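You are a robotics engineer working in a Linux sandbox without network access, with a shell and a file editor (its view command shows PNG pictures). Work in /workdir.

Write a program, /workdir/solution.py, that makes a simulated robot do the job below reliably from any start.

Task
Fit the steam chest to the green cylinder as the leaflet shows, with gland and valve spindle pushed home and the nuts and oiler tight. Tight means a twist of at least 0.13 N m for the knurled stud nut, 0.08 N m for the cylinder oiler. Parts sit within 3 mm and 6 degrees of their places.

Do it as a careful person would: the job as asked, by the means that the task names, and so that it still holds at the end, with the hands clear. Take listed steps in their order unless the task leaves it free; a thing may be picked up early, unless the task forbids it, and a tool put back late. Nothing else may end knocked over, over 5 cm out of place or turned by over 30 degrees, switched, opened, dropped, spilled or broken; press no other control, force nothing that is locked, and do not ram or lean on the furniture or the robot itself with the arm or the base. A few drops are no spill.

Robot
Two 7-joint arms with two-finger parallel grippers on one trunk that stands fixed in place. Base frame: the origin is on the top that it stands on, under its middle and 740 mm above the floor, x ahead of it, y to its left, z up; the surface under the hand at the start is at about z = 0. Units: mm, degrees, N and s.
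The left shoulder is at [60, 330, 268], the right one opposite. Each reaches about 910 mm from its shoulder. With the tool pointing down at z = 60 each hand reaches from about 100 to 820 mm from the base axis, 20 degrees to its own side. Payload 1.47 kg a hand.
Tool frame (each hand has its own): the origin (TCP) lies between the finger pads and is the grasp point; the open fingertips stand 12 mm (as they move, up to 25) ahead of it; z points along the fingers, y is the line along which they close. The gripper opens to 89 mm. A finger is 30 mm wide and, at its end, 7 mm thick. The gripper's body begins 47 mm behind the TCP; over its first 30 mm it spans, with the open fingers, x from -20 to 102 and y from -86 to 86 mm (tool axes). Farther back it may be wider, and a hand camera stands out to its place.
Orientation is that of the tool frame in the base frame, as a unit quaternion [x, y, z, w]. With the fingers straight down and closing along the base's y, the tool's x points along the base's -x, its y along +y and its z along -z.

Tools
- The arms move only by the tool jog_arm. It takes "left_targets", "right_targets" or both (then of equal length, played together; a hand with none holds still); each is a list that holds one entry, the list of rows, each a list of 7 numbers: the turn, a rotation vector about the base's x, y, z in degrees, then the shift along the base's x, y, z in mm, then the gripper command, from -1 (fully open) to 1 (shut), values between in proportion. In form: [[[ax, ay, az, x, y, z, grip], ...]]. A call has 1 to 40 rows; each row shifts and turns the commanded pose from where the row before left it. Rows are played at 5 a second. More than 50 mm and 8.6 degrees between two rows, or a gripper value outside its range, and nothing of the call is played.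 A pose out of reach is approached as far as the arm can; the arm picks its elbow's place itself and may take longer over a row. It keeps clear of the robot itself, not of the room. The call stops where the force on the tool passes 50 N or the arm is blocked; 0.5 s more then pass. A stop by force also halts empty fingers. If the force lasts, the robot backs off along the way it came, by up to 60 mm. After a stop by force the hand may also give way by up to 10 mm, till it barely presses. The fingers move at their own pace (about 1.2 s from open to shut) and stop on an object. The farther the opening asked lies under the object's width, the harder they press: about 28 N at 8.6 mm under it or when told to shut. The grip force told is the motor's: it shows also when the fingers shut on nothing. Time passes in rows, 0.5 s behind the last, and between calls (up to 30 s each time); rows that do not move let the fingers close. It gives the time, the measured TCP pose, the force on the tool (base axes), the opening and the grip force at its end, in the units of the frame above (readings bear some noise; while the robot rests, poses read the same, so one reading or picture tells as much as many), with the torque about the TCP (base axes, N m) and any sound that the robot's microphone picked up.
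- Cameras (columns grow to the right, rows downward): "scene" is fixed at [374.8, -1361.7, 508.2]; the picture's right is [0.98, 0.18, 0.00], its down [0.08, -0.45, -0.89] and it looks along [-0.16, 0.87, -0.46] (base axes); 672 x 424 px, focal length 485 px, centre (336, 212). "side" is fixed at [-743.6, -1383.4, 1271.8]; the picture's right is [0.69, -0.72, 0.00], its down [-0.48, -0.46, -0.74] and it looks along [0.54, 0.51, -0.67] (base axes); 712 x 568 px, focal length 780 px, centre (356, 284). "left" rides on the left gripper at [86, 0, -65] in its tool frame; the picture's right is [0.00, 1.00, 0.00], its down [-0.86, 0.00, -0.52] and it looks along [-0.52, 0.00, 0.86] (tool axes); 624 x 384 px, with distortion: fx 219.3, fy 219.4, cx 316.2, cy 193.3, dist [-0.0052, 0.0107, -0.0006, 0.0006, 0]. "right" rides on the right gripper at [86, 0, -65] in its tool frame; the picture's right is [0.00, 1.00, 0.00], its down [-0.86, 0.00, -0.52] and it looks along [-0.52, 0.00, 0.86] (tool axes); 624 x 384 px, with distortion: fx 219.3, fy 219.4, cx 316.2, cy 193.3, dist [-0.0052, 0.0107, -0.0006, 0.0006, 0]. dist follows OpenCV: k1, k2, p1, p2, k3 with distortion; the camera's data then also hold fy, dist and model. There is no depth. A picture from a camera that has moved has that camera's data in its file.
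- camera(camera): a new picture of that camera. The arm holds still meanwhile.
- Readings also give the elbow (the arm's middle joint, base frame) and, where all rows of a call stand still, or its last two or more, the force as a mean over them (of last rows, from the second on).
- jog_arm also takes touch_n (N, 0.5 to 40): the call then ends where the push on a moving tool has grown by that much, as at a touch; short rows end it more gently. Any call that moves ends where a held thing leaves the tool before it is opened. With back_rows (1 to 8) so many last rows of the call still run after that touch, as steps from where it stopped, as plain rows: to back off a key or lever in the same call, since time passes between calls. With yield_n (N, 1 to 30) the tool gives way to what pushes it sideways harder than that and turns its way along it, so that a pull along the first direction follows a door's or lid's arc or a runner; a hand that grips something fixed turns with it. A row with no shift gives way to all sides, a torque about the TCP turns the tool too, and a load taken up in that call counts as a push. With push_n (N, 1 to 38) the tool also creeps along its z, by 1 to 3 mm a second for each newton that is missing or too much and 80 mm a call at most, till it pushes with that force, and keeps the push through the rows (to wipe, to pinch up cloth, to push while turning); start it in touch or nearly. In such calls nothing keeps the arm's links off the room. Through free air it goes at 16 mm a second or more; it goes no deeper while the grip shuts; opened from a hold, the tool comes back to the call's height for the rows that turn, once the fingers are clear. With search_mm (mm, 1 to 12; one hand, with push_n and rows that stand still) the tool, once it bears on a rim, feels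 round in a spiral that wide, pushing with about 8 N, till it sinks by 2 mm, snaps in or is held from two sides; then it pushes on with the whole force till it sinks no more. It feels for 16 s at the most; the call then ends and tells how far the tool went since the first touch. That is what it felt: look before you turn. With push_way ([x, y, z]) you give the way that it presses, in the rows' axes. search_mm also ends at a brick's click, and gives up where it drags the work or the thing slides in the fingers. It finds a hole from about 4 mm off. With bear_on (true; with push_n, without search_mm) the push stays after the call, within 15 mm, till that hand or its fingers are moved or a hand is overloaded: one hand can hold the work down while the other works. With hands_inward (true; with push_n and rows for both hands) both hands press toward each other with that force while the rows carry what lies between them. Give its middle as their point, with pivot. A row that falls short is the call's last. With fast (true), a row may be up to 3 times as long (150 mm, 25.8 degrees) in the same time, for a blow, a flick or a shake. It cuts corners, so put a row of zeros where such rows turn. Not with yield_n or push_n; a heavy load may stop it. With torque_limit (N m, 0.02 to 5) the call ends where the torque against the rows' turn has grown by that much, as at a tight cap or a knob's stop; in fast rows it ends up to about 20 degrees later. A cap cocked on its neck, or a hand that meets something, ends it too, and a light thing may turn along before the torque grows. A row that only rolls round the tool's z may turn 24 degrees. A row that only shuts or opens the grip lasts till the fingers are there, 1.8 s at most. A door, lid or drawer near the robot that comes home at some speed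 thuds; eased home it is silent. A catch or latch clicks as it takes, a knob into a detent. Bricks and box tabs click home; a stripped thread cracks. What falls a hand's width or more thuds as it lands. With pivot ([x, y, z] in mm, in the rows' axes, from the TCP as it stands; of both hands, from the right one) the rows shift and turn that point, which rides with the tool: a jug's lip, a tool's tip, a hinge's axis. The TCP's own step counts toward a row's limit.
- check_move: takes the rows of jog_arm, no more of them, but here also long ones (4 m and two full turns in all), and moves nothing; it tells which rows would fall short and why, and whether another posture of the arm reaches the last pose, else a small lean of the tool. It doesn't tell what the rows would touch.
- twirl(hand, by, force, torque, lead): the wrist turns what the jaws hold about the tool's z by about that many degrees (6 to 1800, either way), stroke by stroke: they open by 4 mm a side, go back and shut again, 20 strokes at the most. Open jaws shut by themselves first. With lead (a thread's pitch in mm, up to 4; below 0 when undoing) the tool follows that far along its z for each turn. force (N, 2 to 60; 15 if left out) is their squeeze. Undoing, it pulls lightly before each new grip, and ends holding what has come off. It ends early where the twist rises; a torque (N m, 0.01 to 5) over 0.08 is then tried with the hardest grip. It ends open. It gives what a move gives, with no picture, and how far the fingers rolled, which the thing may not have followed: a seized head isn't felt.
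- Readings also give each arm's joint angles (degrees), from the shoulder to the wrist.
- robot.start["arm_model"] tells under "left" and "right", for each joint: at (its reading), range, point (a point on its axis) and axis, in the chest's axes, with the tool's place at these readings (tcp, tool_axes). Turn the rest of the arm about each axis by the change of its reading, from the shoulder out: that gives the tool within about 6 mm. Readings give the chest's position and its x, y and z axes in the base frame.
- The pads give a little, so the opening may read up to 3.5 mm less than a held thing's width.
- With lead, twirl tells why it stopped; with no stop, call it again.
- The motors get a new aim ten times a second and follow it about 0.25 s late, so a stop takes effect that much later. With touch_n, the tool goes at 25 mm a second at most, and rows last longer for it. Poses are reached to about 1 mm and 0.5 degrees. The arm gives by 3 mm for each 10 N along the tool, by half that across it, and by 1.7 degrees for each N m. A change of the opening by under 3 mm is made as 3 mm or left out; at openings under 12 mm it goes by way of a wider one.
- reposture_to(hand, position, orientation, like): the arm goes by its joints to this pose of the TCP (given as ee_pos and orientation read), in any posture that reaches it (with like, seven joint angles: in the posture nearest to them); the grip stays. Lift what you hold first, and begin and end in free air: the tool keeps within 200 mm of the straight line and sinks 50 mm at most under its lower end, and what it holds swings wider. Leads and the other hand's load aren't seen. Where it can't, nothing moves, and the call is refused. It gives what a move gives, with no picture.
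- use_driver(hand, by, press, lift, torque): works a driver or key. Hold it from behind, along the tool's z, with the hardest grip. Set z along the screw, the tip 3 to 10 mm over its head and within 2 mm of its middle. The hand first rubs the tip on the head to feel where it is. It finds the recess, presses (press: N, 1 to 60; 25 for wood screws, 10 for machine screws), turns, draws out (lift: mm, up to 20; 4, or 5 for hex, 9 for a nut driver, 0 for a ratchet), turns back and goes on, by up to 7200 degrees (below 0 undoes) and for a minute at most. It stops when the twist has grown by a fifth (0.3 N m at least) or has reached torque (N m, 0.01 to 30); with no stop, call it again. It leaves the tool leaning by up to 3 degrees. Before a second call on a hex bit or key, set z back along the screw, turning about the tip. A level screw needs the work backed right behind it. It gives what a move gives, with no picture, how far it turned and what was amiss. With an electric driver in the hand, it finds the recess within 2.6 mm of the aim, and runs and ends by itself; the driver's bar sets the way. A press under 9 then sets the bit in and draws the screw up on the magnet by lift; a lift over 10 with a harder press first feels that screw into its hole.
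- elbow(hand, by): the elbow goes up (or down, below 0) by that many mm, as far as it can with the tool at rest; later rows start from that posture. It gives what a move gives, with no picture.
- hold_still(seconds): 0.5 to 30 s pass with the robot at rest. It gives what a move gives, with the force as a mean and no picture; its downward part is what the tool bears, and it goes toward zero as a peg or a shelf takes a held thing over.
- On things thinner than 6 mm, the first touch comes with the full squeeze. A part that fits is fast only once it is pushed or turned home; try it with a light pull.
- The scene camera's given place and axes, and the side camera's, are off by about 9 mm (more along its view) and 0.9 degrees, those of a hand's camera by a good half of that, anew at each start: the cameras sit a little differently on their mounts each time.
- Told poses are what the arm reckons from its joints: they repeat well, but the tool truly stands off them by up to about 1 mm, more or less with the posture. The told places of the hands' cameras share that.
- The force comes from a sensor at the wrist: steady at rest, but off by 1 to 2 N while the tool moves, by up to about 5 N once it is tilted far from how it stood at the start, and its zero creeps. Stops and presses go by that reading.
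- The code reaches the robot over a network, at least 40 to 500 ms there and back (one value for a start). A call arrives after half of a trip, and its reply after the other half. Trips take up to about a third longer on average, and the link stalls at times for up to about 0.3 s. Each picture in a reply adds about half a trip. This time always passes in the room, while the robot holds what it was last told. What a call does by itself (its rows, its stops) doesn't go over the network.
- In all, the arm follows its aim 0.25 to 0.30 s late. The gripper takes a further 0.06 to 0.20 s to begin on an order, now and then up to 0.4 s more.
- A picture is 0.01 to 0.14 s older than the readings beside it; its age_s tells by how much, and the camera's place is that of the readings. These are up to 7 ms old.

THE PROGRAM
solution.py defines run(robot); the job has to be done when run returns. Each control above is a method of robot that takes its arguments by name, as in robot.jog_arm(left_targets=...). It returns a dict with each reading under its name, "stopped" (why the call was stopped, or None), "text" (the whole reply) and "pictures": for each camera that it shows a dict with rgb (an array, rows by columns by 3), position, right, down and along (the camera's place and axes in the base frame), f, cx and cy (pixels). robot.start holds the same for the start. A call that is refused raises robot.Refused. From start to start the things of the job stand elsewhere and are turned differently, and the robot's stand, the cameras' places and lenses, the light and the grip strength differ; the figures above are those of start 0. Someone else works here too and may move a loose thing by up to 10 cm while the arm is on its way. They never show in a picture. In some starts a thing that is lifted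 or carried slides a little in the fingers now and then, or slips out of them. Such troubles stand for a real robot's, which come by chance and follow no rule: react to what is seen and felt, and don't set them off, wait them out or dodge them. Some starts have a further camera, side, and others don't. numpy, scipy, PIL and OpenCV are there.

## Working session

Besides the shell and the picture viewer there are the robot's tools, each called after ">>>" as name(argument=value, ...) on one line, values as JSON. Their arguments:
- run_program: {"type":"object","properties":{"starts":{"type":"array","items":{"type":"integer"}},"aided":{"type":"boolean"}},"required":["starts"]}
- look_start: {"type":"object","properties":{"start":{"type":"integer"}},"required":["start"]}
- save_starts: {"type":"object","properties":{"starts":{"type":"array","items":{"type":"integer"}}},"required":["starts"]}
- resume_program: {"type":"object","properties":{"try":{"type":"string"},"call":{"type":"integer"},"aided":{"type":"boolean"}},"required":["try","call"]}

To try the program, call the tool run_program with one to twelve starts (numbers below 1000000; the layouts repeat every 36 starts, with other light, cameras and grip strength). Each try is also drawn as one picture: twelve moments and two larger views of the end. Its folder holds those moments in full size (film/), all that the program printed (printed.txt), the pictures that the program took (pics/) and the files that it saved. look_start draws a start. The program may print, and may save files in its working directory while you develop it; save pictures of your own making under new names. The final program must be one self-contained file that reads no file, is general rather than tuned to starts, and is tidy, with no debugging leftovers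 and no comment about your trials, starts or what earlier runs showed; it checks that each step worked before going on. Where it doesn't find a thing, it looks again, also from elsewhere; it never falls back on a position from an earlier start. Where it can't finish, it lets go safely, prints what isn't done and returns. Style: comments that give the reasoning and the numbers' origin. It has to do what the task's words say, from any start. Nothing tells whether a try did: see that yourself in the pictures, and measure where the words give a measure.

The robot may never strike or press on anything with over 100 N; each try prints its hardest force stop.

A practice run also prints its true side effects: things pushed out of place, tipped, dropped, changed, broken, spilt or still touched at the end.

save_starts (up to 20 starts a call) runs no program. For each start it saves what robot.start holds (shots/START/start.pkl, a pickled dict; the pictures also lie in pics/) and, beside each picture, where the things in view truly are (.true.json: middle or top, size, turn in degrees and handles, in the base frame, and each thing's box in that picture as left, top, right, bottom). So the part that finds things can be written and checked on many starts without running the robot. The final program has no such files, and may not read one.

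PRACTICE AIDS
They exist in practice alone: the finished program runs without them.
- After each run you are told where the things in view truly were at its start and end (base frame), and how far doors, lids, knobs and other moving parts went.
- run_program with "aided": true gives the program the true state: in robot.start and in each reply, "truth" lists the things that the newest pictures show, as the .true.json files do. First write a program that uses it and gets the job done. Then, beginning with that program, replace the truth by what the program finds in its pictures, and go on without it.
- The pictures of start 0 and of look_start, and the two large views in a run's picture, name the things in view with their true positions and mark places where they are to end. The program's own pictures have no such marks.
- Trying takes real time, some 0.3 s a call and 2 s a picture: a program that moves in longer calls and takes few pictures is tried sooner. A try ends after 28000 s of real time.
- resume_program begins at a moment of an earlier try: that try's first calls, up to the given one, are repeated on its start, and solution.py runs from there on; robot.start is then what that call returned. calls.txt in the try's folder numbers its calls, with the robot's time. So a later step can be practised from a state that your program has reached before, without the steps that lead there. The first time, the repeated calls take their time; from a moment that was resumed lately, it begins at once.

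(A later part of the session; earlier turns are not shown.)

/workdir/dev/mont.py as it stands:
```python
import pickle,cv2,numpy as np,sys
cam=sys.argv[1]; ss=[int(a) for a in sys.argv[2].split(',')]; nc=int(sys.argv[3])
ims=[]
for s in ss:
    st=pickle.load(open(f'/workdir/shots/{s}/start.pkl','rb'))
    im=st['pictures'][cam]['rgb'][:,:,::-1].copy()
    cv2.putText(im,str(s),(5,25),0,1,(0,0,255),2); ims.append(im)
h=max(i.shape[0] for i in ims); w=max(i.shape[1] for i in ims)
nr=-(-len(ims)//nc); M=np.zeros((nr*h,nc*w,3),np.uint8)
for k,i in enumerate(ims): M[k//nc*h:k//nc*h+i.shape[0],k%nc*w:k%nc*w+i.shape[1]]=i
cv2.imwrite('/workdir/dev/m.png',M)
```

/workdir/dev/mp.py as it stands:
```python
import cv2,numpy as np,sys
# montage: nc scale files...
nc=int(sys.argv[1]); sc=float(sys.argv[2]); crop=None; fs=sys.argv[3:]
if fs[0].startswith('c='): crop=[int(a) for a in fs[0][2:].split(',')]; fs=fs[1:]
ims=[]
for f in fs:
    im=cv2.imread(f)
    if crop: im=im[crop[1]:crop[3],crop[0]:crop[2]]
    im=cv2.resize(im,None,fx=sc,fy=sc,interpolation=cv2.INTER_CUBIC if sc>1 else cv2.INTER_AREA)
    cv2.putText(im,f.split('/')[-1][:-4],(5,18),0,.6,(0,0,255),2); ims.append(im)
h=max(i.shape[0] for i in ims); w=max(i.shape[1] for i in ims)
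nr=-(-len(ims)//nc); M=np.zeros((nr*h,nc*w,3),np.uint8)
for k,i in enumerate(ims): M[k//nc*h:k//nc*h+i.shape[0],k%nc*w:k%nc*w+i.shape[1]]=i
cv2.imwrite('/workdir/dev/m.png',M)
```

View /workdir/dev/m.png

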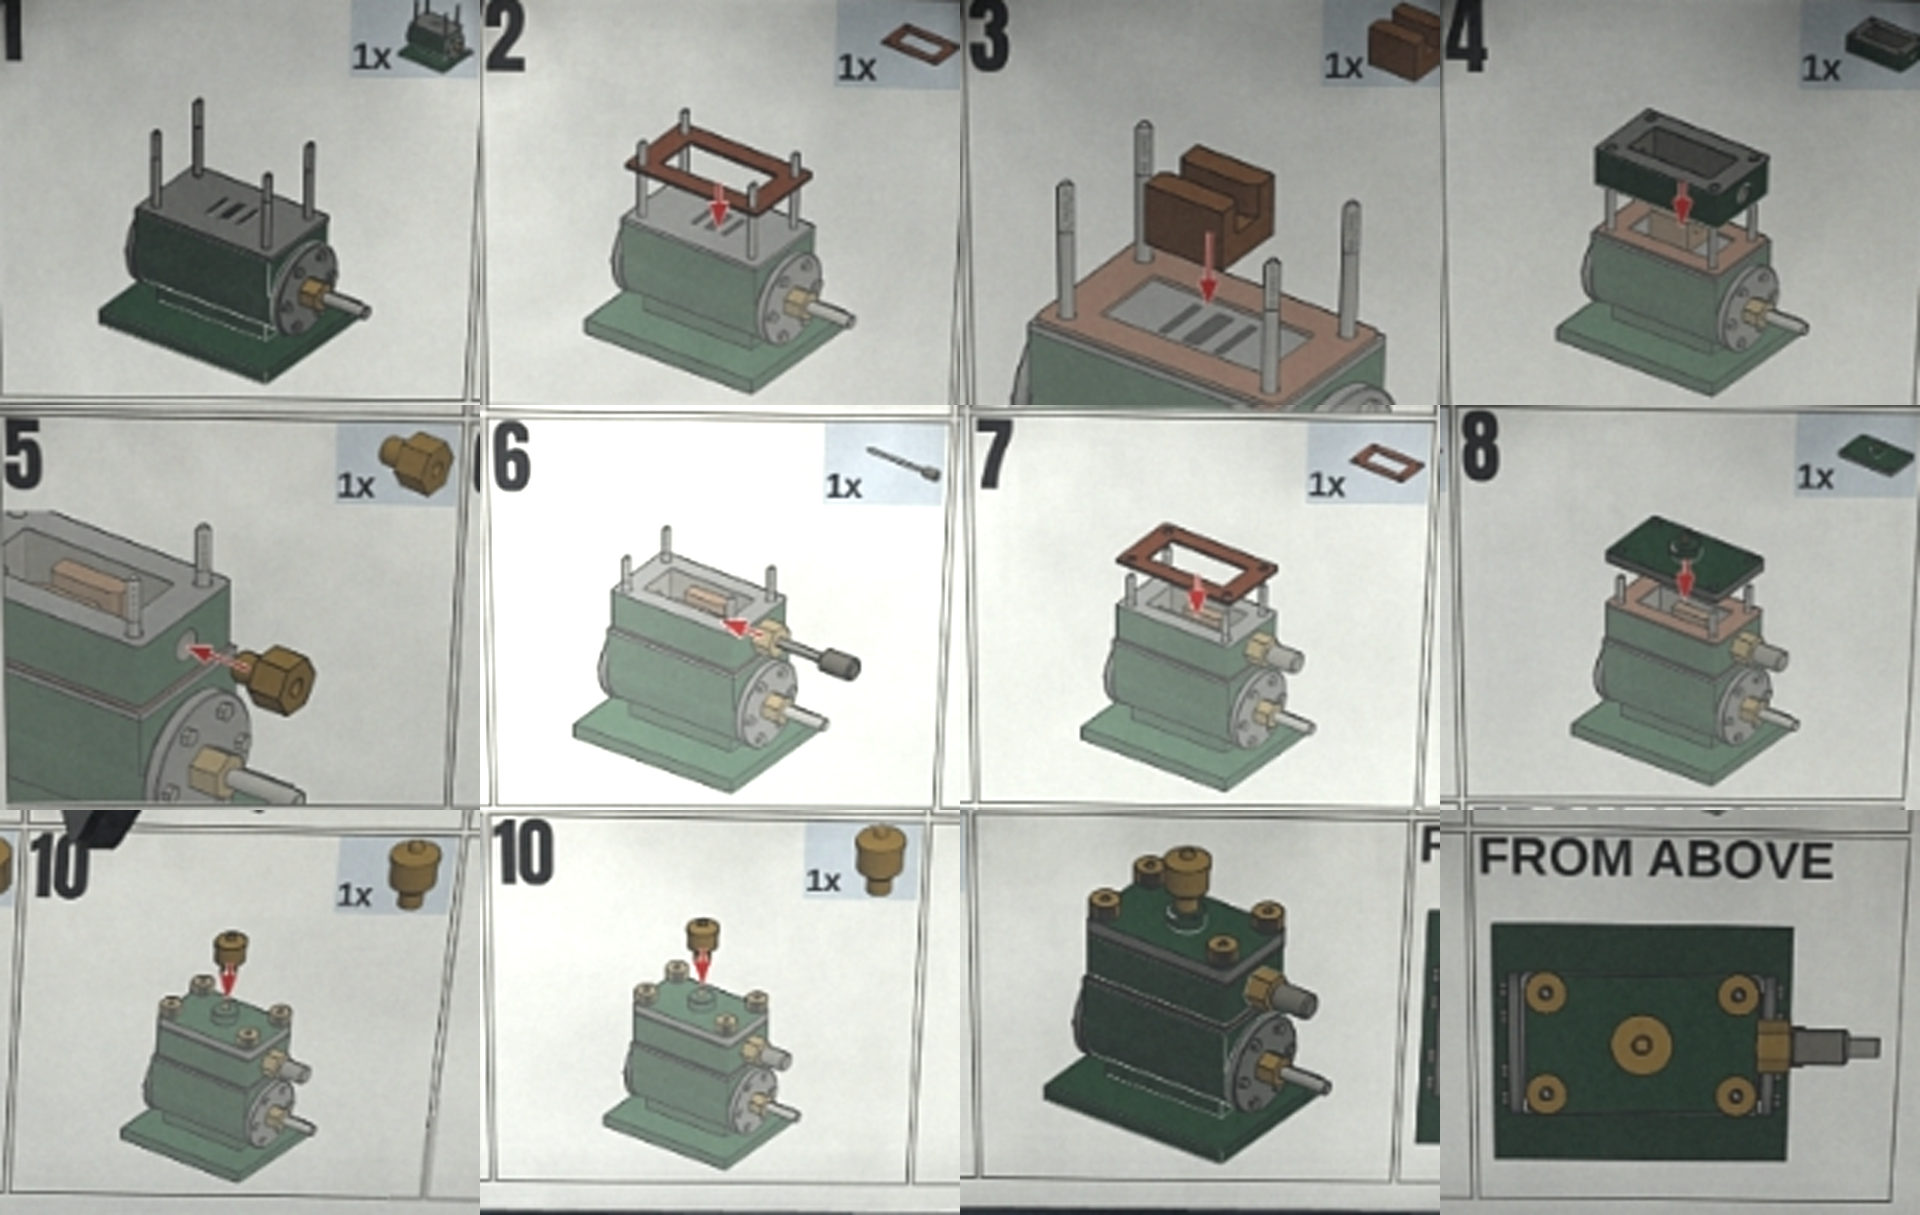

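```bash
cd /workdir; cat > dev/base0.py <<'E'
import numpy as np, cv2, pickle, time
from scipy.spatial.transform import Rotation as Rot
DOWN=Rot.from_quat([0,1,0,0])
SH={'left':np.array([60,330.]),'right':np.array([60,-330.])}
def ori(yaw=0,pitch=0,roll=0):
    return Rot.from_euler('z',yaw,degrees=True)*Rot.from_euler('y',-pitch,degrees=True)*Rot.from_euler('x',roll,degrees=True)*DOWN
def wrap(a): return (a+180)%360-180
class R:
    def __init__(s,robot):
        s.r=robot; s.st=robot.start; s.g={'left':-1,'right':-1}; s.n=0
    def pos(s,h): return np.array(s.st[h+'_ee_pos'],float)
    def rot(s,h): return Rot.from_quat(s.st[h+'_orientation'])
    def ypr(s,h):
        y,p,r=(s.rot(h)*DOWN.inv()).as_euler('ZYX',degrees=True); return np.array([y,-p,r])
    def rows(s,h,rows,**k):
        s.st=s.r.jog_arm(**{h+'_targets':[[list(map(float,r)) for r in rows]]},**k); return s.st
    def az(s,h,p): d=p[:2]-SH[h]; return np.degrees(np.arctan2(d[1],d[0]))
    def move(s,h,p=None,ypr=None,g=None,step=40,astep=8,short=False,**k):
        if g is not None: s.g[h]=g
        p0=s.pos(h); a0=s.ypr(h)
        p=p0 if p is None else np.array(p,float)
        a=a0.copy() if ypr is None else np.array(list(ypr)+[0]*(3-len(ypr)),float)
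        j7=s.st[h+'_joint angles'][6]*(1 if h=='right' else -1)
        if short or ypr is None: a[0]=a0[0]+wrap(a[0]-a0[0])
        else:
            u0=a0[0]-s.az(h,p0); u0=180-j7+wrap(u0-(180-j7))
            u1=(a[0]-s.az(h,p))%360
            a[0]=a0[0]+u1-u0+s.az(h,p)-s.az(h,p0)
        n=max(1,int(np.ceil(max(np.linalg.norm(p-p0)/step,np.abs(a-a0).sum()/astep))))
        rows=[]
        for i in range(n):
            w=(ori(*(a0+(a-a0)*(i+1)/n))*ori(*(a0+(a-a0)*i/n)).inv()).as_rotvec(degrees=True)
            rows.append([*w,*((p-p0)/n),s.g[h]])
        for i in range(0,n,40): s.rows(h,rows[i:i+40],**k)
        return s.st
    def cam(s,h,name=None):
        r=s.r.camera(camera=h); s.n+=1
        pickle.dump(r,open(f'{name or "c%03d"%s.n}.pkl','wb')); return r
    def view(s,h,c,yaw,pitch,d,name=None):
        q=ori(yaw,pitch)
        p=np.array(c)-q.apply([-.517,0,.856])*d-q.apply([86,0,-65])
        if p[2]<170 and np.abs(p-s.pos(h)).max()>0:
            s.move(h,[*s.pos(h)[:2],max(190,s.pos(h)[2])]); s.move(h,[*p[:2],190],(yaw,pitch))
        s.move(h,p,(yaw,pitch)); r=s.move(h,p,(yaw,pitch))
        print(name,h,np.round(p,1),r[h+'_ee_pos'],(yaw,pitch),s.ypr(h).round(1),r[h+'_joint angles'],r['stopped'],r['clock'])
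        return s.cam(h,name)
E
cat dev/base0.py > solution.py; cat >> solution.py <<'E'
def run(robot):
    b=R(robot)
    b.move('left',[300,400,330],(-70,0))
    h='right'
    C=[296,17,76]
    k=0
    for yaw,pit,d in [(90,0,185),(90,25,150),(135,0,185),(180,0,185),(180,25,170),(180,-28,215),(225,0,185),(270,0,185),(270,20,170),(0,0,185)]:
        k+=1; b.view(h,C,yaw,pit,d,f'cyl{k}')
    for nm,c,yaws in [('gland',[337,-248,10],(81,171,261)),('oiler',[440,-246,12],(30,120,210,300)),('nut',[244,-230,6],(180,)),('spin',[280,-324,25],(90,180)),('cover',[332,-135,8],(90,180))]:
        for k,y in enumerate(yaws):
            b.view(h,c,y,0,128 if nm in('gland','oiler','nut') else 140,f'{nm}{k}')
    b.move(h,[*b.pos(h)[:2],300]); b.move(h,[300,-400,330],(90,0))
    h='left'
    for nm,c,yaws in [('gasket',[303,318,21],(96,186)),('chest',[375,160,20],(46,136,226)),('valve',[186,191,11],(128,218))]:
        for k,y in enumerate(yaws):
            b.view(h,c,y,0,135,f'{nm}{k}')
E
```

```text
(no output)
```

>>> run_program(starts=[5], aided=true)

```text
start 5: the program ran to its end; ended at 249 s after 146 calls; force stops 0; side effects: none; picture: runs/005_start5/film.png
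truly, at the start (base frame, mm): copper gasket middle [208.0, 308.0, 21.0], turned -84.0 degrees; steam chest middle [375.0, 160.0, 13.0], turned -134.0 degrees; slide valve middle [186.0, 191.0, 11.0], turned 128.0 degrees; brass gland middle [337.0, -248.0, 10.0], turned 81.0 degrees; valve spindle middle [280.0, -324.0, 25.0], turned -91.0 degrees; copper gasket middle [303.0, 318.0, 21.0], turned -84.0 degrees; chest cover middle [332.0, -135.0, 13.0], turned -175.0 degrees; cylinder oiler middle [440.0, -246.0, 12.0], turned 30.0 degrees; knurled stud nut middle [471.0, -3.0, 6.0], turned 140.0 degrees; knurled stud nut middle [140.0, 20.0, 6.0], turned 61.0 degrees; knurled stud nut middle [409.0, 60.0, 6.0], turned -169.0 degrees; knurled stud nut middle [244.0, -230.0, 6.0], turned -122.0 degrees; green cylinder middle [296.0, -4.0, 65.0], turned -90.0 degrees; leaflet middle [610.0, 1.0, 133.0], turned -90.0 degrees; spindle rest middle [280.0, -327.0, 14.0], turned -91.0 degrees; gasket rack middle [255.0, 313.0, 10.0], turned -84.0 degrees
truly, at the end (base frame, mm): copper gasket middle [208.0, 308.0, 21.0], turned -84.0 degrees; steam chest middle [375.0, 160.0, 13.0], turned -134.0 degrees; slide valve middle [186.0, 191.0, 11.0], turned 128.0 degrees; brass gland middle [324.0, -307.0, 10.0], turned 75.0 degrees; valve spindle middle [280.0, -324.0, 25.0], turned -91.0 degrees; copper gasket middle [303.0, 318.0, 21.0], turned -84.0 degrees; chest cover middle [332.0, -135.0, 13.0], turned -175.0 degrees; cylinder oiler middle [440.0, -246.0, 12.0], turned 30.0 degrees; knurled stud nut middle [471.0, -3.0, 6.0], turned 140.0 degrees; knurled stud nut middle [140.0, 20.0, 6.0], turned 61.0 degrees; knurled stud nut middle [409.0, 60.0, 6.0], turned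 -169.0 degrees; knurled stud nut middle [244.0, -230.0, 6.0], turned -122.0 degrees; gasket rack middle [255.0, 313.0, 10.0], turned -84.0 degrees; green cylinder middle [296.0, -4.0, 65.0], turned -90.0 degrees; spindle rest middle [280.0, -327.0, 14.0], turned -91.0 degrees; steel spoke middle [256.0, 525.0, 22.0], turned 1.0 degrees
4, 29.4, 35.6] None 94.0
gland2 right [ 333.9 -267.6   54.6] [334.2, -267.6, 54.6] (261, 0) [-99.   -0.2  -0. ] [56.2, -21.9, -50.7, 165.3, -31.7, 33.0, -46.0] None 102.3
oiler0 right [ 457.2 -236.1   56.6] [456.9, -236.0, 57.1] (30, 0) [30.3  0.3 -0.3] [16.3, 6.2, -2.9, 142.0, 0.2, 31.5, 162.9] None 114.2
oiler1 right [ 430.1 -228.8   56.6] [430.2, -228.3, 57.4] (120, 0) [ 1.197e+02 -1.000e-01 -2.000e-01] [27.3, 2.5, -11.8, 146.7, 1.0, 30.6, 75.0] None 122.5
oiler2 right [ 422.8 -255.9   56.6] [422.8, -255.5, 56.4] (210, 0) [-1.499e+02  1.000e-01 -1.000e-01] [38.6, 0.7, -26.9, 149.1, 0.7, 30.4, -19.1] None 130.7
oiler3 right [ 449.9 -263.2   56.6] [449.4, -263.1, 56.9] (300, 0) [-60.4  -0.2   0.3] [54.4, 6.1, -43.9, 144.4, 8.5, 31.3, -116.1] None 139.0
nut0 right [ 224.2 -230.    50.6] [224.6, -229.9, 51.3] (180, 0) [179.5  -0.6  -0.5] [78.5, -79.0, -74.1, 178.0, -74.3, 79.1, 77.0] None 149.3
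spin0 right [ 280.  -310.4   79.8] [279.8, -310.1, 79.7] (90, 0) [90. -0.  0.] [55.6, -65.2, -63.2, 171.7, -60.2, 69.2, 137.7] None 157.4
spin1 right [ 266.4 -324.    79.8] [267.3, -323.8, 79.5] (180, 0) [ 1.795e+02 -5.000e-01 -1.000e-01] [60.5, -95.6, -71.8, 172.4, -73.0, 97.6, 53.6] None 165.3
cover0 right [ 332.  -121.4   62.8] [332.0, -121.8, 62.3] (90, 0) [89.6 -0.2 -0.3] [106.0, -14.8, -72.0, 153.7, -26.7, 33.8, 147.6] None 173.6
cover1 right [ 318.4 -135.    62.8] [319.1, -134.3, 62.9] (180, 0) [-180.    -0.    -0.5] [114.1, -47.4, -82.7, 153.1, -61.8, 55.3, 81.2] None 181.8
gasket0 left [301.3 334.1  71.6] [301.8, 333.8, 71.7] (96, 0) [95.9 -0.2  0. ] [18.9, -31.8, -25.9, 172.7, -21.6, 38.4, -70.4] None 197.7
gasket1 left [286.9 316.3  71.6] [286.9, 317.4, 71.3] (186, 0) [-1.74e+02 -5.00e-01  1.00e-01] [0.1, -34.6, 4.4, 176.4, 4.2, 37.7, 6.4] None 205.8
chest0 left [386.3 171.7  70.6] [386.0, 171.9, 70.7] (46, 0) [45.9 -0.2 -0.2] [38.9, -3.4, -13.3, 150.6, -1.1, 32.5, -107.6] None 214.9
chest1 left [363.3 171.3  70.6] [363.5, 171.2, 70.7] (136, 0) [ 1.36e+02 -1.00e-01  1.00e-01] [23.7, -6.9, 4.1, 154.6, 1.0, 32.1, -17.3] None 222.9
chest2 left [363.7 148.3  70.6] [363.7, 148.4, 69.6] (226, 0) [-134.    -0.4    0.2] [10.6, -5.0, 20.8, 152.4, 2.7, 32.0, 75.1] None 230.8
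valve0 left [176.  203.8  61.6] [175.2, 203.5, 61.7] (128, 0) [127.9  -0.3   0. ] [90.5, -93.0, -72.3, 181.1, -72.3, 92.5, 39.4] None 240.1
valve1 left [173.2 181.   61.6] [173.7, 181.3, 62.1] (218, 0) [-1.421e+02  3.000e-01  1.000e-01] [82.2, -57.6, -49.5, 181.0, -49.8, 56.8, 120.9] None 248.4
```

```bash
cd /workdir/runs/005_start5; head -12 printed.txt; cat > /workdir/dev/pk2png.py <<'E'
import pickle,glob,cv2,sys,os
for f in glob.glob(sys.argv[1]+'/*.pkl'):
    r=pickle.load(open(f,'rb'))
    if isinstance(r,dict) and 'pictures' in r:
        for c,p in r['pictures'].items(): cv2.imwrite(f[:-4]+'.png',p['rgb'][:,:,::-1])
E
python3 /workdir/dev/pk2png.py .; python3 /workdir/dev/mp.py 3 1 cyl?.png
```

```text
cyl1 right [296.    7.4 169.4] [296.2, 6.5, 169.3] (90, 0) [90.2  0.5  0.2] [45.0, -7.2, 9.6, 135.0, 2.0, 51.8, 143.2] None 19.2
cyl2 right [296.   -2.1 137. ] [295.7, -1.5, 136.6] (90, 25) [90.2 25.1  0. ] [57.4, -13.6, -6.3, 154.1, 37.0, 23.9, 108.7] None 24.9
cyl3 right [302.8  10.2 169.4] [302.9, 9.8, 168.7] (135, 0) [ 1.352e+02 -5.000e-01 -1.000e-01] [52.7, -5.6, 1.9, 133.4, -0.3, 52.1, 99.7] None 31.7
cyl4 right [305.6  17.  169.4] [305.4, 17.2, 168.9] (180, 0) [-179.7   -0.3    0.2] [53.8, -4.2, 1.1, 132.0, -0.4, 52.3, 54.9] None 37.6
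cyl5 right [331.7  17.  148.2] [331.3, 17.6, 148.8] (180, 25) [-179.8   25.1   -0.3] [51.7, 13.7, -8.9, 113.1, 19.9, 73.4, 33.5] None 43.5
cyl6 right [262.3  17.  192.9] [263.5, 16.7, 193.0] (180, -28) [ 1.796e+02 -2.780e+01 -1.000e-01] [58.6, -16.5, 11.8, 144.4, -32.1, 46.6, 91.9] None 47.6
cyl7 right [302.8  23.8 169.4] [303.5, 24.0, 170.1] (225, 0) [-1.352e+02 -1.000e-01  1.000e-01] [65.9, -3.5, -10.2, 130.9, -1.0, 52.5, 11.5] None 54.4
cyl8 right [296.   26.6 169.4] [295.8, 26.6, 169.7] (270, 0) [-90.   -0.1  -0.2] [66.4, -3.9, -9.9, 131.4, -0.6, 52.5, -33.1] None 60.6
cyl9 right [296.   46.3 151. ] [296.7, 45.8, 151.0] (270, 20) [-90.1  20.   -0.1] [73.0, 13.9, -11.5, 111.5, -6.8, 72.6, -25.6] None 66.0
cyl10 right [286.4  17.  169.4] [286.6, 17.2, 169.5] (0, 0) [ 0.1 -0.  -0.1] [70.6, -6.3, -13.4, 133.9, -1.9, 52.3, -121.7] None 73.4
gland0 right [ 340.1 -228.4   54.6] [341.1, -228.6, 54.0] (81, 0) [81.1 -0.1  0.1] [13.3, -11.7, 7.2, 163.3, 3.0, 28.5, 116.7] None 85.7
gland1 right [ 317.4 -244.9   54.6] [317.8, -244.0, 54.2] (171, 0) [ 1.708e+02 -1.000e-01  1.000e-01] [33.4, -18.0, -17.7, 168.3, -11.4, 29.4, 35.6] None 94.0
```

View /workdir/dev/m.png

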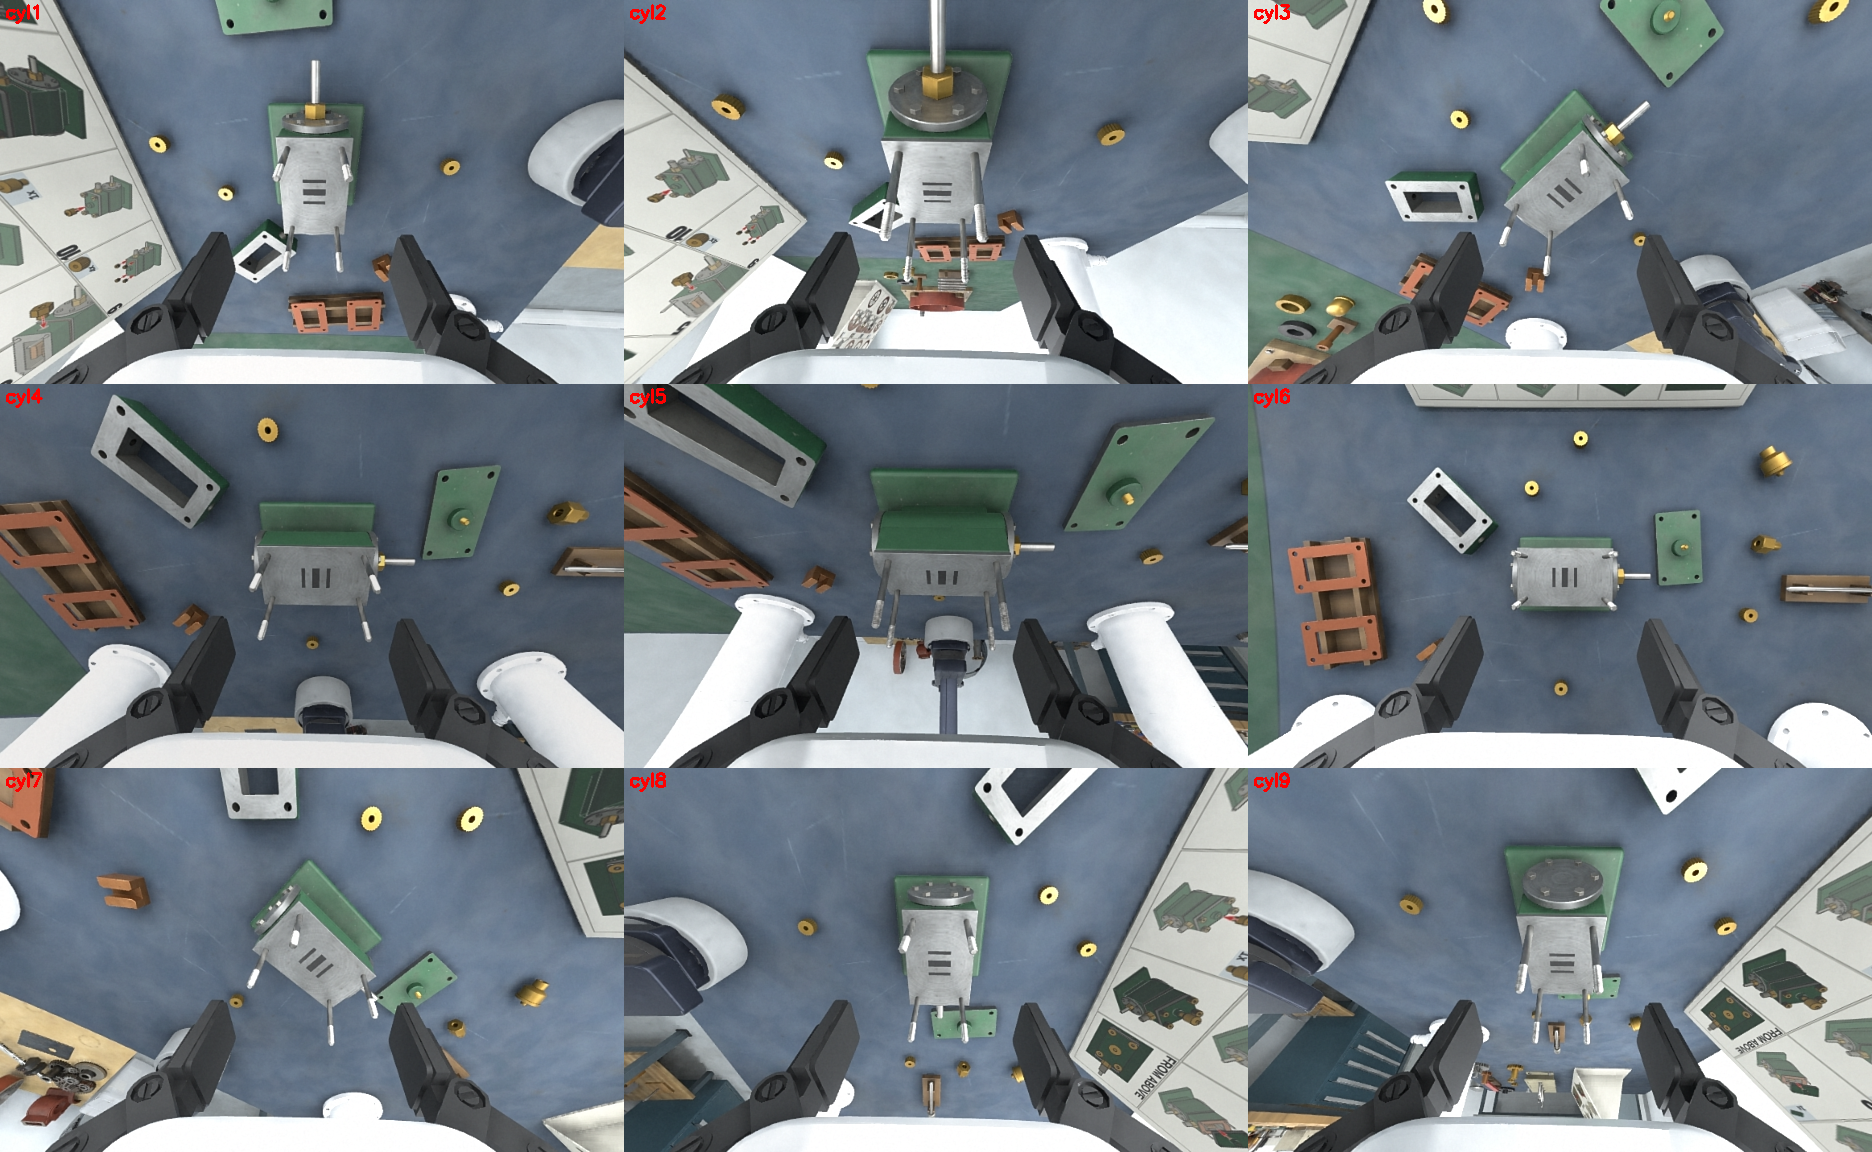

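```bash
cd /workdir/runs/005_start5; python3 /workdir/dev/mp.py 4 2 c=196,93,436,293 gland0.png gland1.png gland2.png oiler0.png oiler1.png oiler2.png oiler3.png nut0.png spin0.png spin1.png cover0.png cover1.png gasket0.png gasket1.png chest0.png chest1.png chest2.png valve0.png valve1.png
```

```text
(no output)
```

View /workdir/dev/m.png

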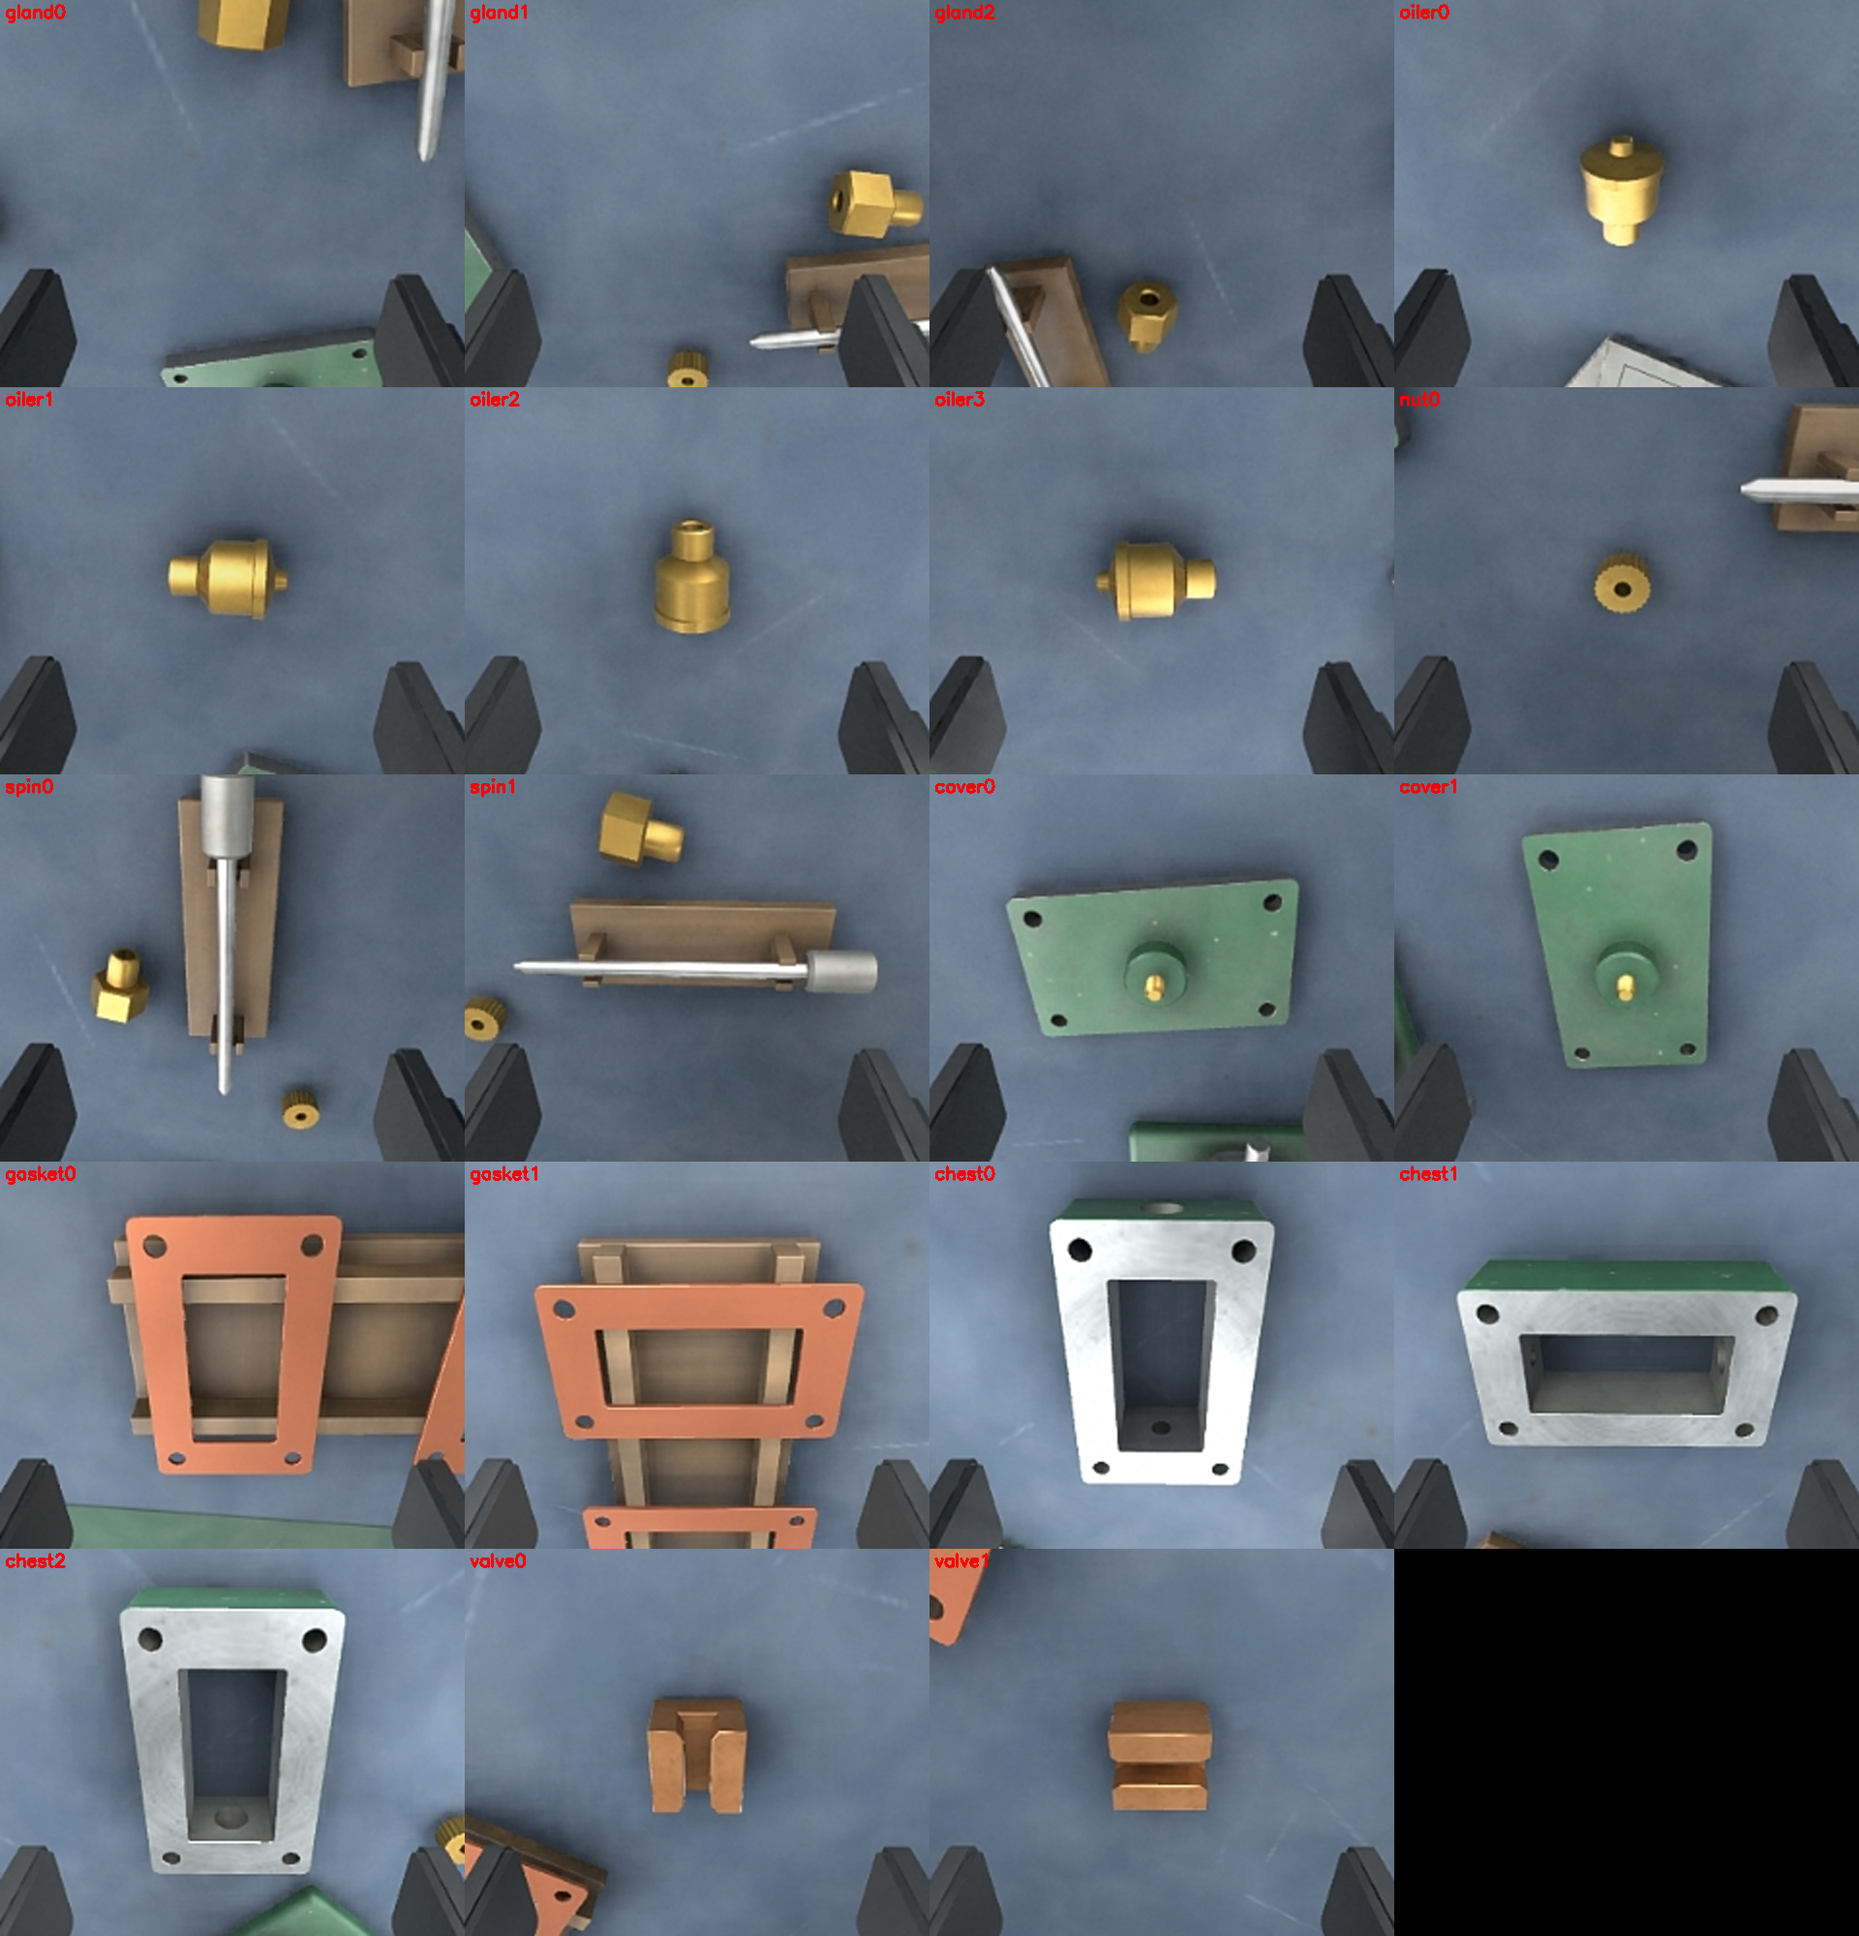

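```bash
cd /workdir/runs/005_start5; python3 - <<'E'
import pickle,glob,numpy as np
from scipy.spatial.transform import Rotation as Rot
np.set_printoptions(precision=2,suppress=True,linewidth=150)
for f in sorted(glob.glob('*.pkl')):
    r=pickle.load(open(f,'rb'))
    for h,p in r['pictures'].items():
        R=Rot.from_quat(r[h+'_orientation']); t=np.array(r[h+'_ee_pos'])
        Rc=Rot.from_matrix(np.array([p['right'],p['down'],p['along']]).T)
        print(f,h,R.inv().apply(p['position']-t),(R.inv()*Rc).as_euler('zyx',degrees=True),p['age_s'])
print(r['text']); print(r['truth'][:2])
E
```

```text
Traceback (most recent call last):
  File "<stdin>", line 7, in <module>
KeyError: 'left_orientation'
```

```bash
cd /workdir/runs/005_start5; python3 - <<'E'
import pickle,glob,numpy as np
for f in ['cyl1.pkl','chest0.pkl']:
    r=pickle.load(open(f,'rb'))
    print(r.keys(), r['text']); print({k:v for k,v in list(r['pictures'].values())[0].items() if k!='rgb'}); print(r['truth'][:3])
E
```

```text
dict_keys(['stopped', 'text', 'taken', 'truth', 'pictures']) taken
{'position': array([295.6, -81.5, 233.2]), 'right': array([-1.    , -0.0014,  0.002 ]), 'down': array([-1.000e-04,  8.516e-01,  5.242e-01]), 'along': array([-0.0025,  0.5242, -0.8516]), 'f': 219.3, 'cx': 316.2, 'cy': 193.3, 'fy': 219.4, 'dist': array([-0.0052,  0.0107, -0.0006,  0.0006,  0.    ]), 'model': 'radial', 'age_s': 0.032}
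[{'name': 'copper gasket', 'centre': [208.0, 308.0, 21.0], 'size': [96.0, 58.0, 2.0], 'yaw': -84.0, 'tilt': 0, 'foot_top_z': [20.0, 22.0]}, {'name': 'steam chest', 'centre': [375.0, 160.0, 13.0], 'size': [96.0, 58.0, 26.0], 'yaw': -134.0, 'tilt': 0, 'foot_top_z': [0.0, 26.0]}, {'name': 'slide valve', 'centre': [186.0, 191.0, 11.0], 'size': [30.0, 28.0, 22.0], 'yaw': 128.0, 'tilt': 0, 'foot_top_z': [0.0, 22.0]}]
dict_keys(['stopped', 'text', 'taken', 'truth', 'pictures']) taken
{'position': array([326.7, 111. , 135.5]), 'right': array([-0.7178,  0.6962, -0.0039]), 'down': array([0.5953, 0.6167, 0.515 ]), 'along': array([ 0.361 ,  0.3674, -0.8572]), 'f': 219.3, 'cx': 316.2, 'cy': 193.3, 'fy': 219.4, 'dist': array([-0.0052,  0.0107, -0.0006,  0.0006,  0.    ]), 'model': 'radial', 'age_s': 0.026}
[{'name': 'copper gasket', 'centre': [208.0, 308.0, 21.0], 'size': [96.0, 58.0, 2.0], 'yaw': -84.0, 'tilt': 0, 'foot_top_z': [20.0, 22.0]}, {'name': 'steam chest', 'centre': [375.0, 160.0, 13.0], 'size': [96.0, 58.0, 26.0], 'yaw': -134.0, 'tilt': 0, 'foot_top_z': [0.0, 26.0]}, {'name': 'slide valve', 'centre': [186.0, 191.0, 11.0], 'size': [30.0, 28.0, 22.0], 'yaw': 128.0, 'tilt': 0, 'foot_top_z': [0.0, 22.0]}]
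```

```bash
cd /workdir/runs/005_start5; python3 - <<'E'
import pickle,glob,numpy as np,re,sys
sys.path.insert(0,'/workdir/dev')
from base0 import *
np.set_printoptions(precision=2,suppress=True,linewidth=150)
for l in open('printed.txt'):
    nm,h=l.split()[:2]; g=re.findall(r'\[([^\]]*)\]',l)
    t=np.array(eval(g[1])); a=np.array([float(x) for x in g[2].split()]); R=ori(*a)
    p=pickle.load(open(nm+'.pkl','rb'))['pictures'][h]
    Rc=Rot.from_matrix(np.array([p['right'],p['down'],p['along']]).T)
    print(nm,h,R.inv().apply(p['position']-t),(R.inv()*Rc).as_euler('ZYX',degrees=True),p['age_s'])
for s in range(8):
    r=pickle.load(open(f'/workdir/shots/{s}/start.pkl','rb'))
    for h in ('left','right'):
        p=r['pictures'][h]
        R=Rot.from_quat(r[h+'_orientation']); t=np.array(r[h+'_ee_pos'])
        Rc=Rot.from_matrix(np.array([p['right'],p['down'],p['along']]).T)
        print(s,h,R.inv().apply(p['position']-t),(R.inv()*Rc).as_euler('ZYX',degrees=True),p['f'],p['cx'],p['cy'],p['dist'])
E
cd /workdir; python3 dev/mont.py right 0,1,2,3,4,5,6,7,8,9,10,11 3
```

```text
cyl1 right [ 87.44   1.13 -64.66] [ 90.12  -0.08 -31.11] 0.032
cyl2 right [ 87.06   0.37 -64.97] [ 89.98   0.01 -31.15] 0.049
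cyl3 right [ 86.41   0.75 -64.85] [ 90.05  -0.03 -31.18] 0.029
cyl4 right [ 85.73   1.77 -64.95] [ 90.11   0.03 -31.08] 0.023
cyl5 right [ 86.01   1.03 -64.37] [ 90.01  -0.03 -31.11] 0.024
cyl6 right [ 85.64   0.87 -65.07] [ 89.98   0.04 -31.14] 0.045
cyl7 right [ 85.18  -0.11 -64.45] [ 89.96   0.07 -31.15] 0.041
cyl8 right [ 85.31  -0.33 -64.75] [ 90.06   0.02 -31.11] 0.029
cyl9 right [ 85.44  -0.79 -64.94] [ 89.91   0.01 -30.98] 0.026
cyl10 right [ 86.9   -0.76 -64.9 ] [ 90.06   0.01 -31.15] 0.03
gland0 right [ 87.24   0.64 -64.65] [ 90.01  -0.   -31.12] 0.04
gland1 right [ 86.03   0.79 -64.95] [ 90.02  -0.01 -31.13] 0.032
gland2 right [ 85.51  -0.45 -64.8 ] [ 89.99   0.04 -31.17] 0.048
oiler0 right [ 87.1   -0.32 -64.96] [ 90.     0.04 -31.14] 0.023
oiler1 right [ 86.84   1.12 -64.75] [ 90.14  -0.01 -31.17] 0.029
oiler2 right [ 85.47   0.6  -65.15] [ 89.98   0.   -31.17] 0.051
oiler3 right [ 86.22  -0.61 -64.7 ] [ 90.     0.01 -31.28] 0.03
nut0 right [ 85.69   0.19 -64.71] [ 89.9    0.13 -31.13] 0.046
spin0 right [ 87.    0.6 -65. ] [ 90.06  -0.05 -31.14] 0.031
spin1 right [ 86.08   0.74 -64.85] [ 89.95  -0.04 -31.12] 0.039
cover0 right [ 87.04   0.75 -65.2 ] [ 89.97  -0.02 -31.12] 0.028
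cover1 right [ 85.6    1.03 -64.81] [ 90.03  -0.05 -31.14] 0.047
gasket0 left [ 85.65  -0.72 -64.5 ] [ 90.03  -0.01 -31.28] 0.04
gasket1 left [ 87.37  -0.22 -64.04] [ 90.04   0.03 -31.22] 0.032
chest0 left [ 85.23  -0.02 -64.5 ] [ 90.02  -0.02 -31.2 ] 0.026
chest1 left [ 85.98  -0.65 -65.05] [ 90.14  -0.12 -30.98] 0.044
chest2 left [ 87.3    0.04 -64.59] [ 90.05   0.02 -31.13] 0.019
valve0 left [ 86.61  -1.27 -64.15] [ 90.05   0.01 -31.23] 0.033
valve1 left [ 87.04  -0.3  -64.86] [ 90.02  -0.04 -31.08] 0.025
0 left [ 85.6   1.  -64.5] [ 90.07  -0.05 -31.12] 219.3 316.2 193.3 [-0.01  0.01 -0.    0.    0.  ]
0 right [ 86.7  -0.9 -65.1] [ 90.04  -0.06 -31.16] 219.3 316.2 193.3 [-0.01  0.01 -0.    0.    0.  ]
1 left [ 85.6    0.97 -64.9 ] [ 90.01   0.08 -31.14] 219.3 316.2 193.3 [-0.01  0.01 -0.    0.    0.  ]
1 right [ 86.2  -1.  -64.8] [ 89.94   0.01 -31.12] 219.3 316.2 193.3 [-0.01  0.01 -0.    0.    0.  ]
2 left [ 86.7   -0.87 -64.7 ] [ 90.03  -0.06 -31.15] 219.3 316.2 193.3 [-0.01  0.01 -0.    0.    0.  ]
2 right [ 85.77   1.1  -65.17] [ 90.04  -0.05 -31.13] 219.3 316.2 193.3 [-0.01  0.01 -0.    0.    0.  ]
3 left [ 87.37  -0.17 -64.38] [ 89.97  -0.03 -31.09] 219.3 316.2 193.3 [-0.01  0.01 -0.    0.    0.  ]
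3 right [ 85.1   0.1 -64.8] [ 90.01   0.02 -31.15] 219.3 316.2 193.3 [-0.01  0.01 -0.    0.    0.  ]
4 left [ 87.   -0.1 -64.4] [ 90.02  -0.05 -31.16] 219.3 316.2 193.3 [-0.01  0.01 -0.    0.    0.  ]
4 right [ 85.7    0.47 -64.9 ] [ 90.03  -0.03 -31.16] 219.3 316.2 193.3 [-0.01  0.01 -0.    0.    0.  ]
5 left [ 85.7   0.8 -64.6] [ 90.02  -0.   -31.13] 219.3 316.2 193.3 [-0.01  0.01 -0.    0.    0.  ]
5 right [ 86.67  -1.   -64.97] [ 90.03  -0.01 -31.11] 219.3 316.2 193.3 [-0.01  0.01 -0.    0.    0.  ]
6 left [ 87.53  -0.1  -64.23] [ 89.98   0.01 -31.2 ] 219.3 316.2 193.3 [-0.01  0.01 -0.    0.    0.  ]
6 right [ 85.4   0.4 -65.1] [ 89.96  -0.03 -31.14] 219.3 316.2 193.3 [-0.01  0.01 -0.    0.    0.  ]
7 left [ 87.    -0.93 -64.5 ] [ 90.04  -0.02 -31.01] 219.3 316.2 193.3 [-0.01  0.01 -0.    0.    0.  ]
7 right [ 85.9    0.63 -64.7 ] [ 89.98  -0.09 -30.94] 219.3 316.2 193.3 [-0.01  0.01 -0.    0.    0.  ]
```

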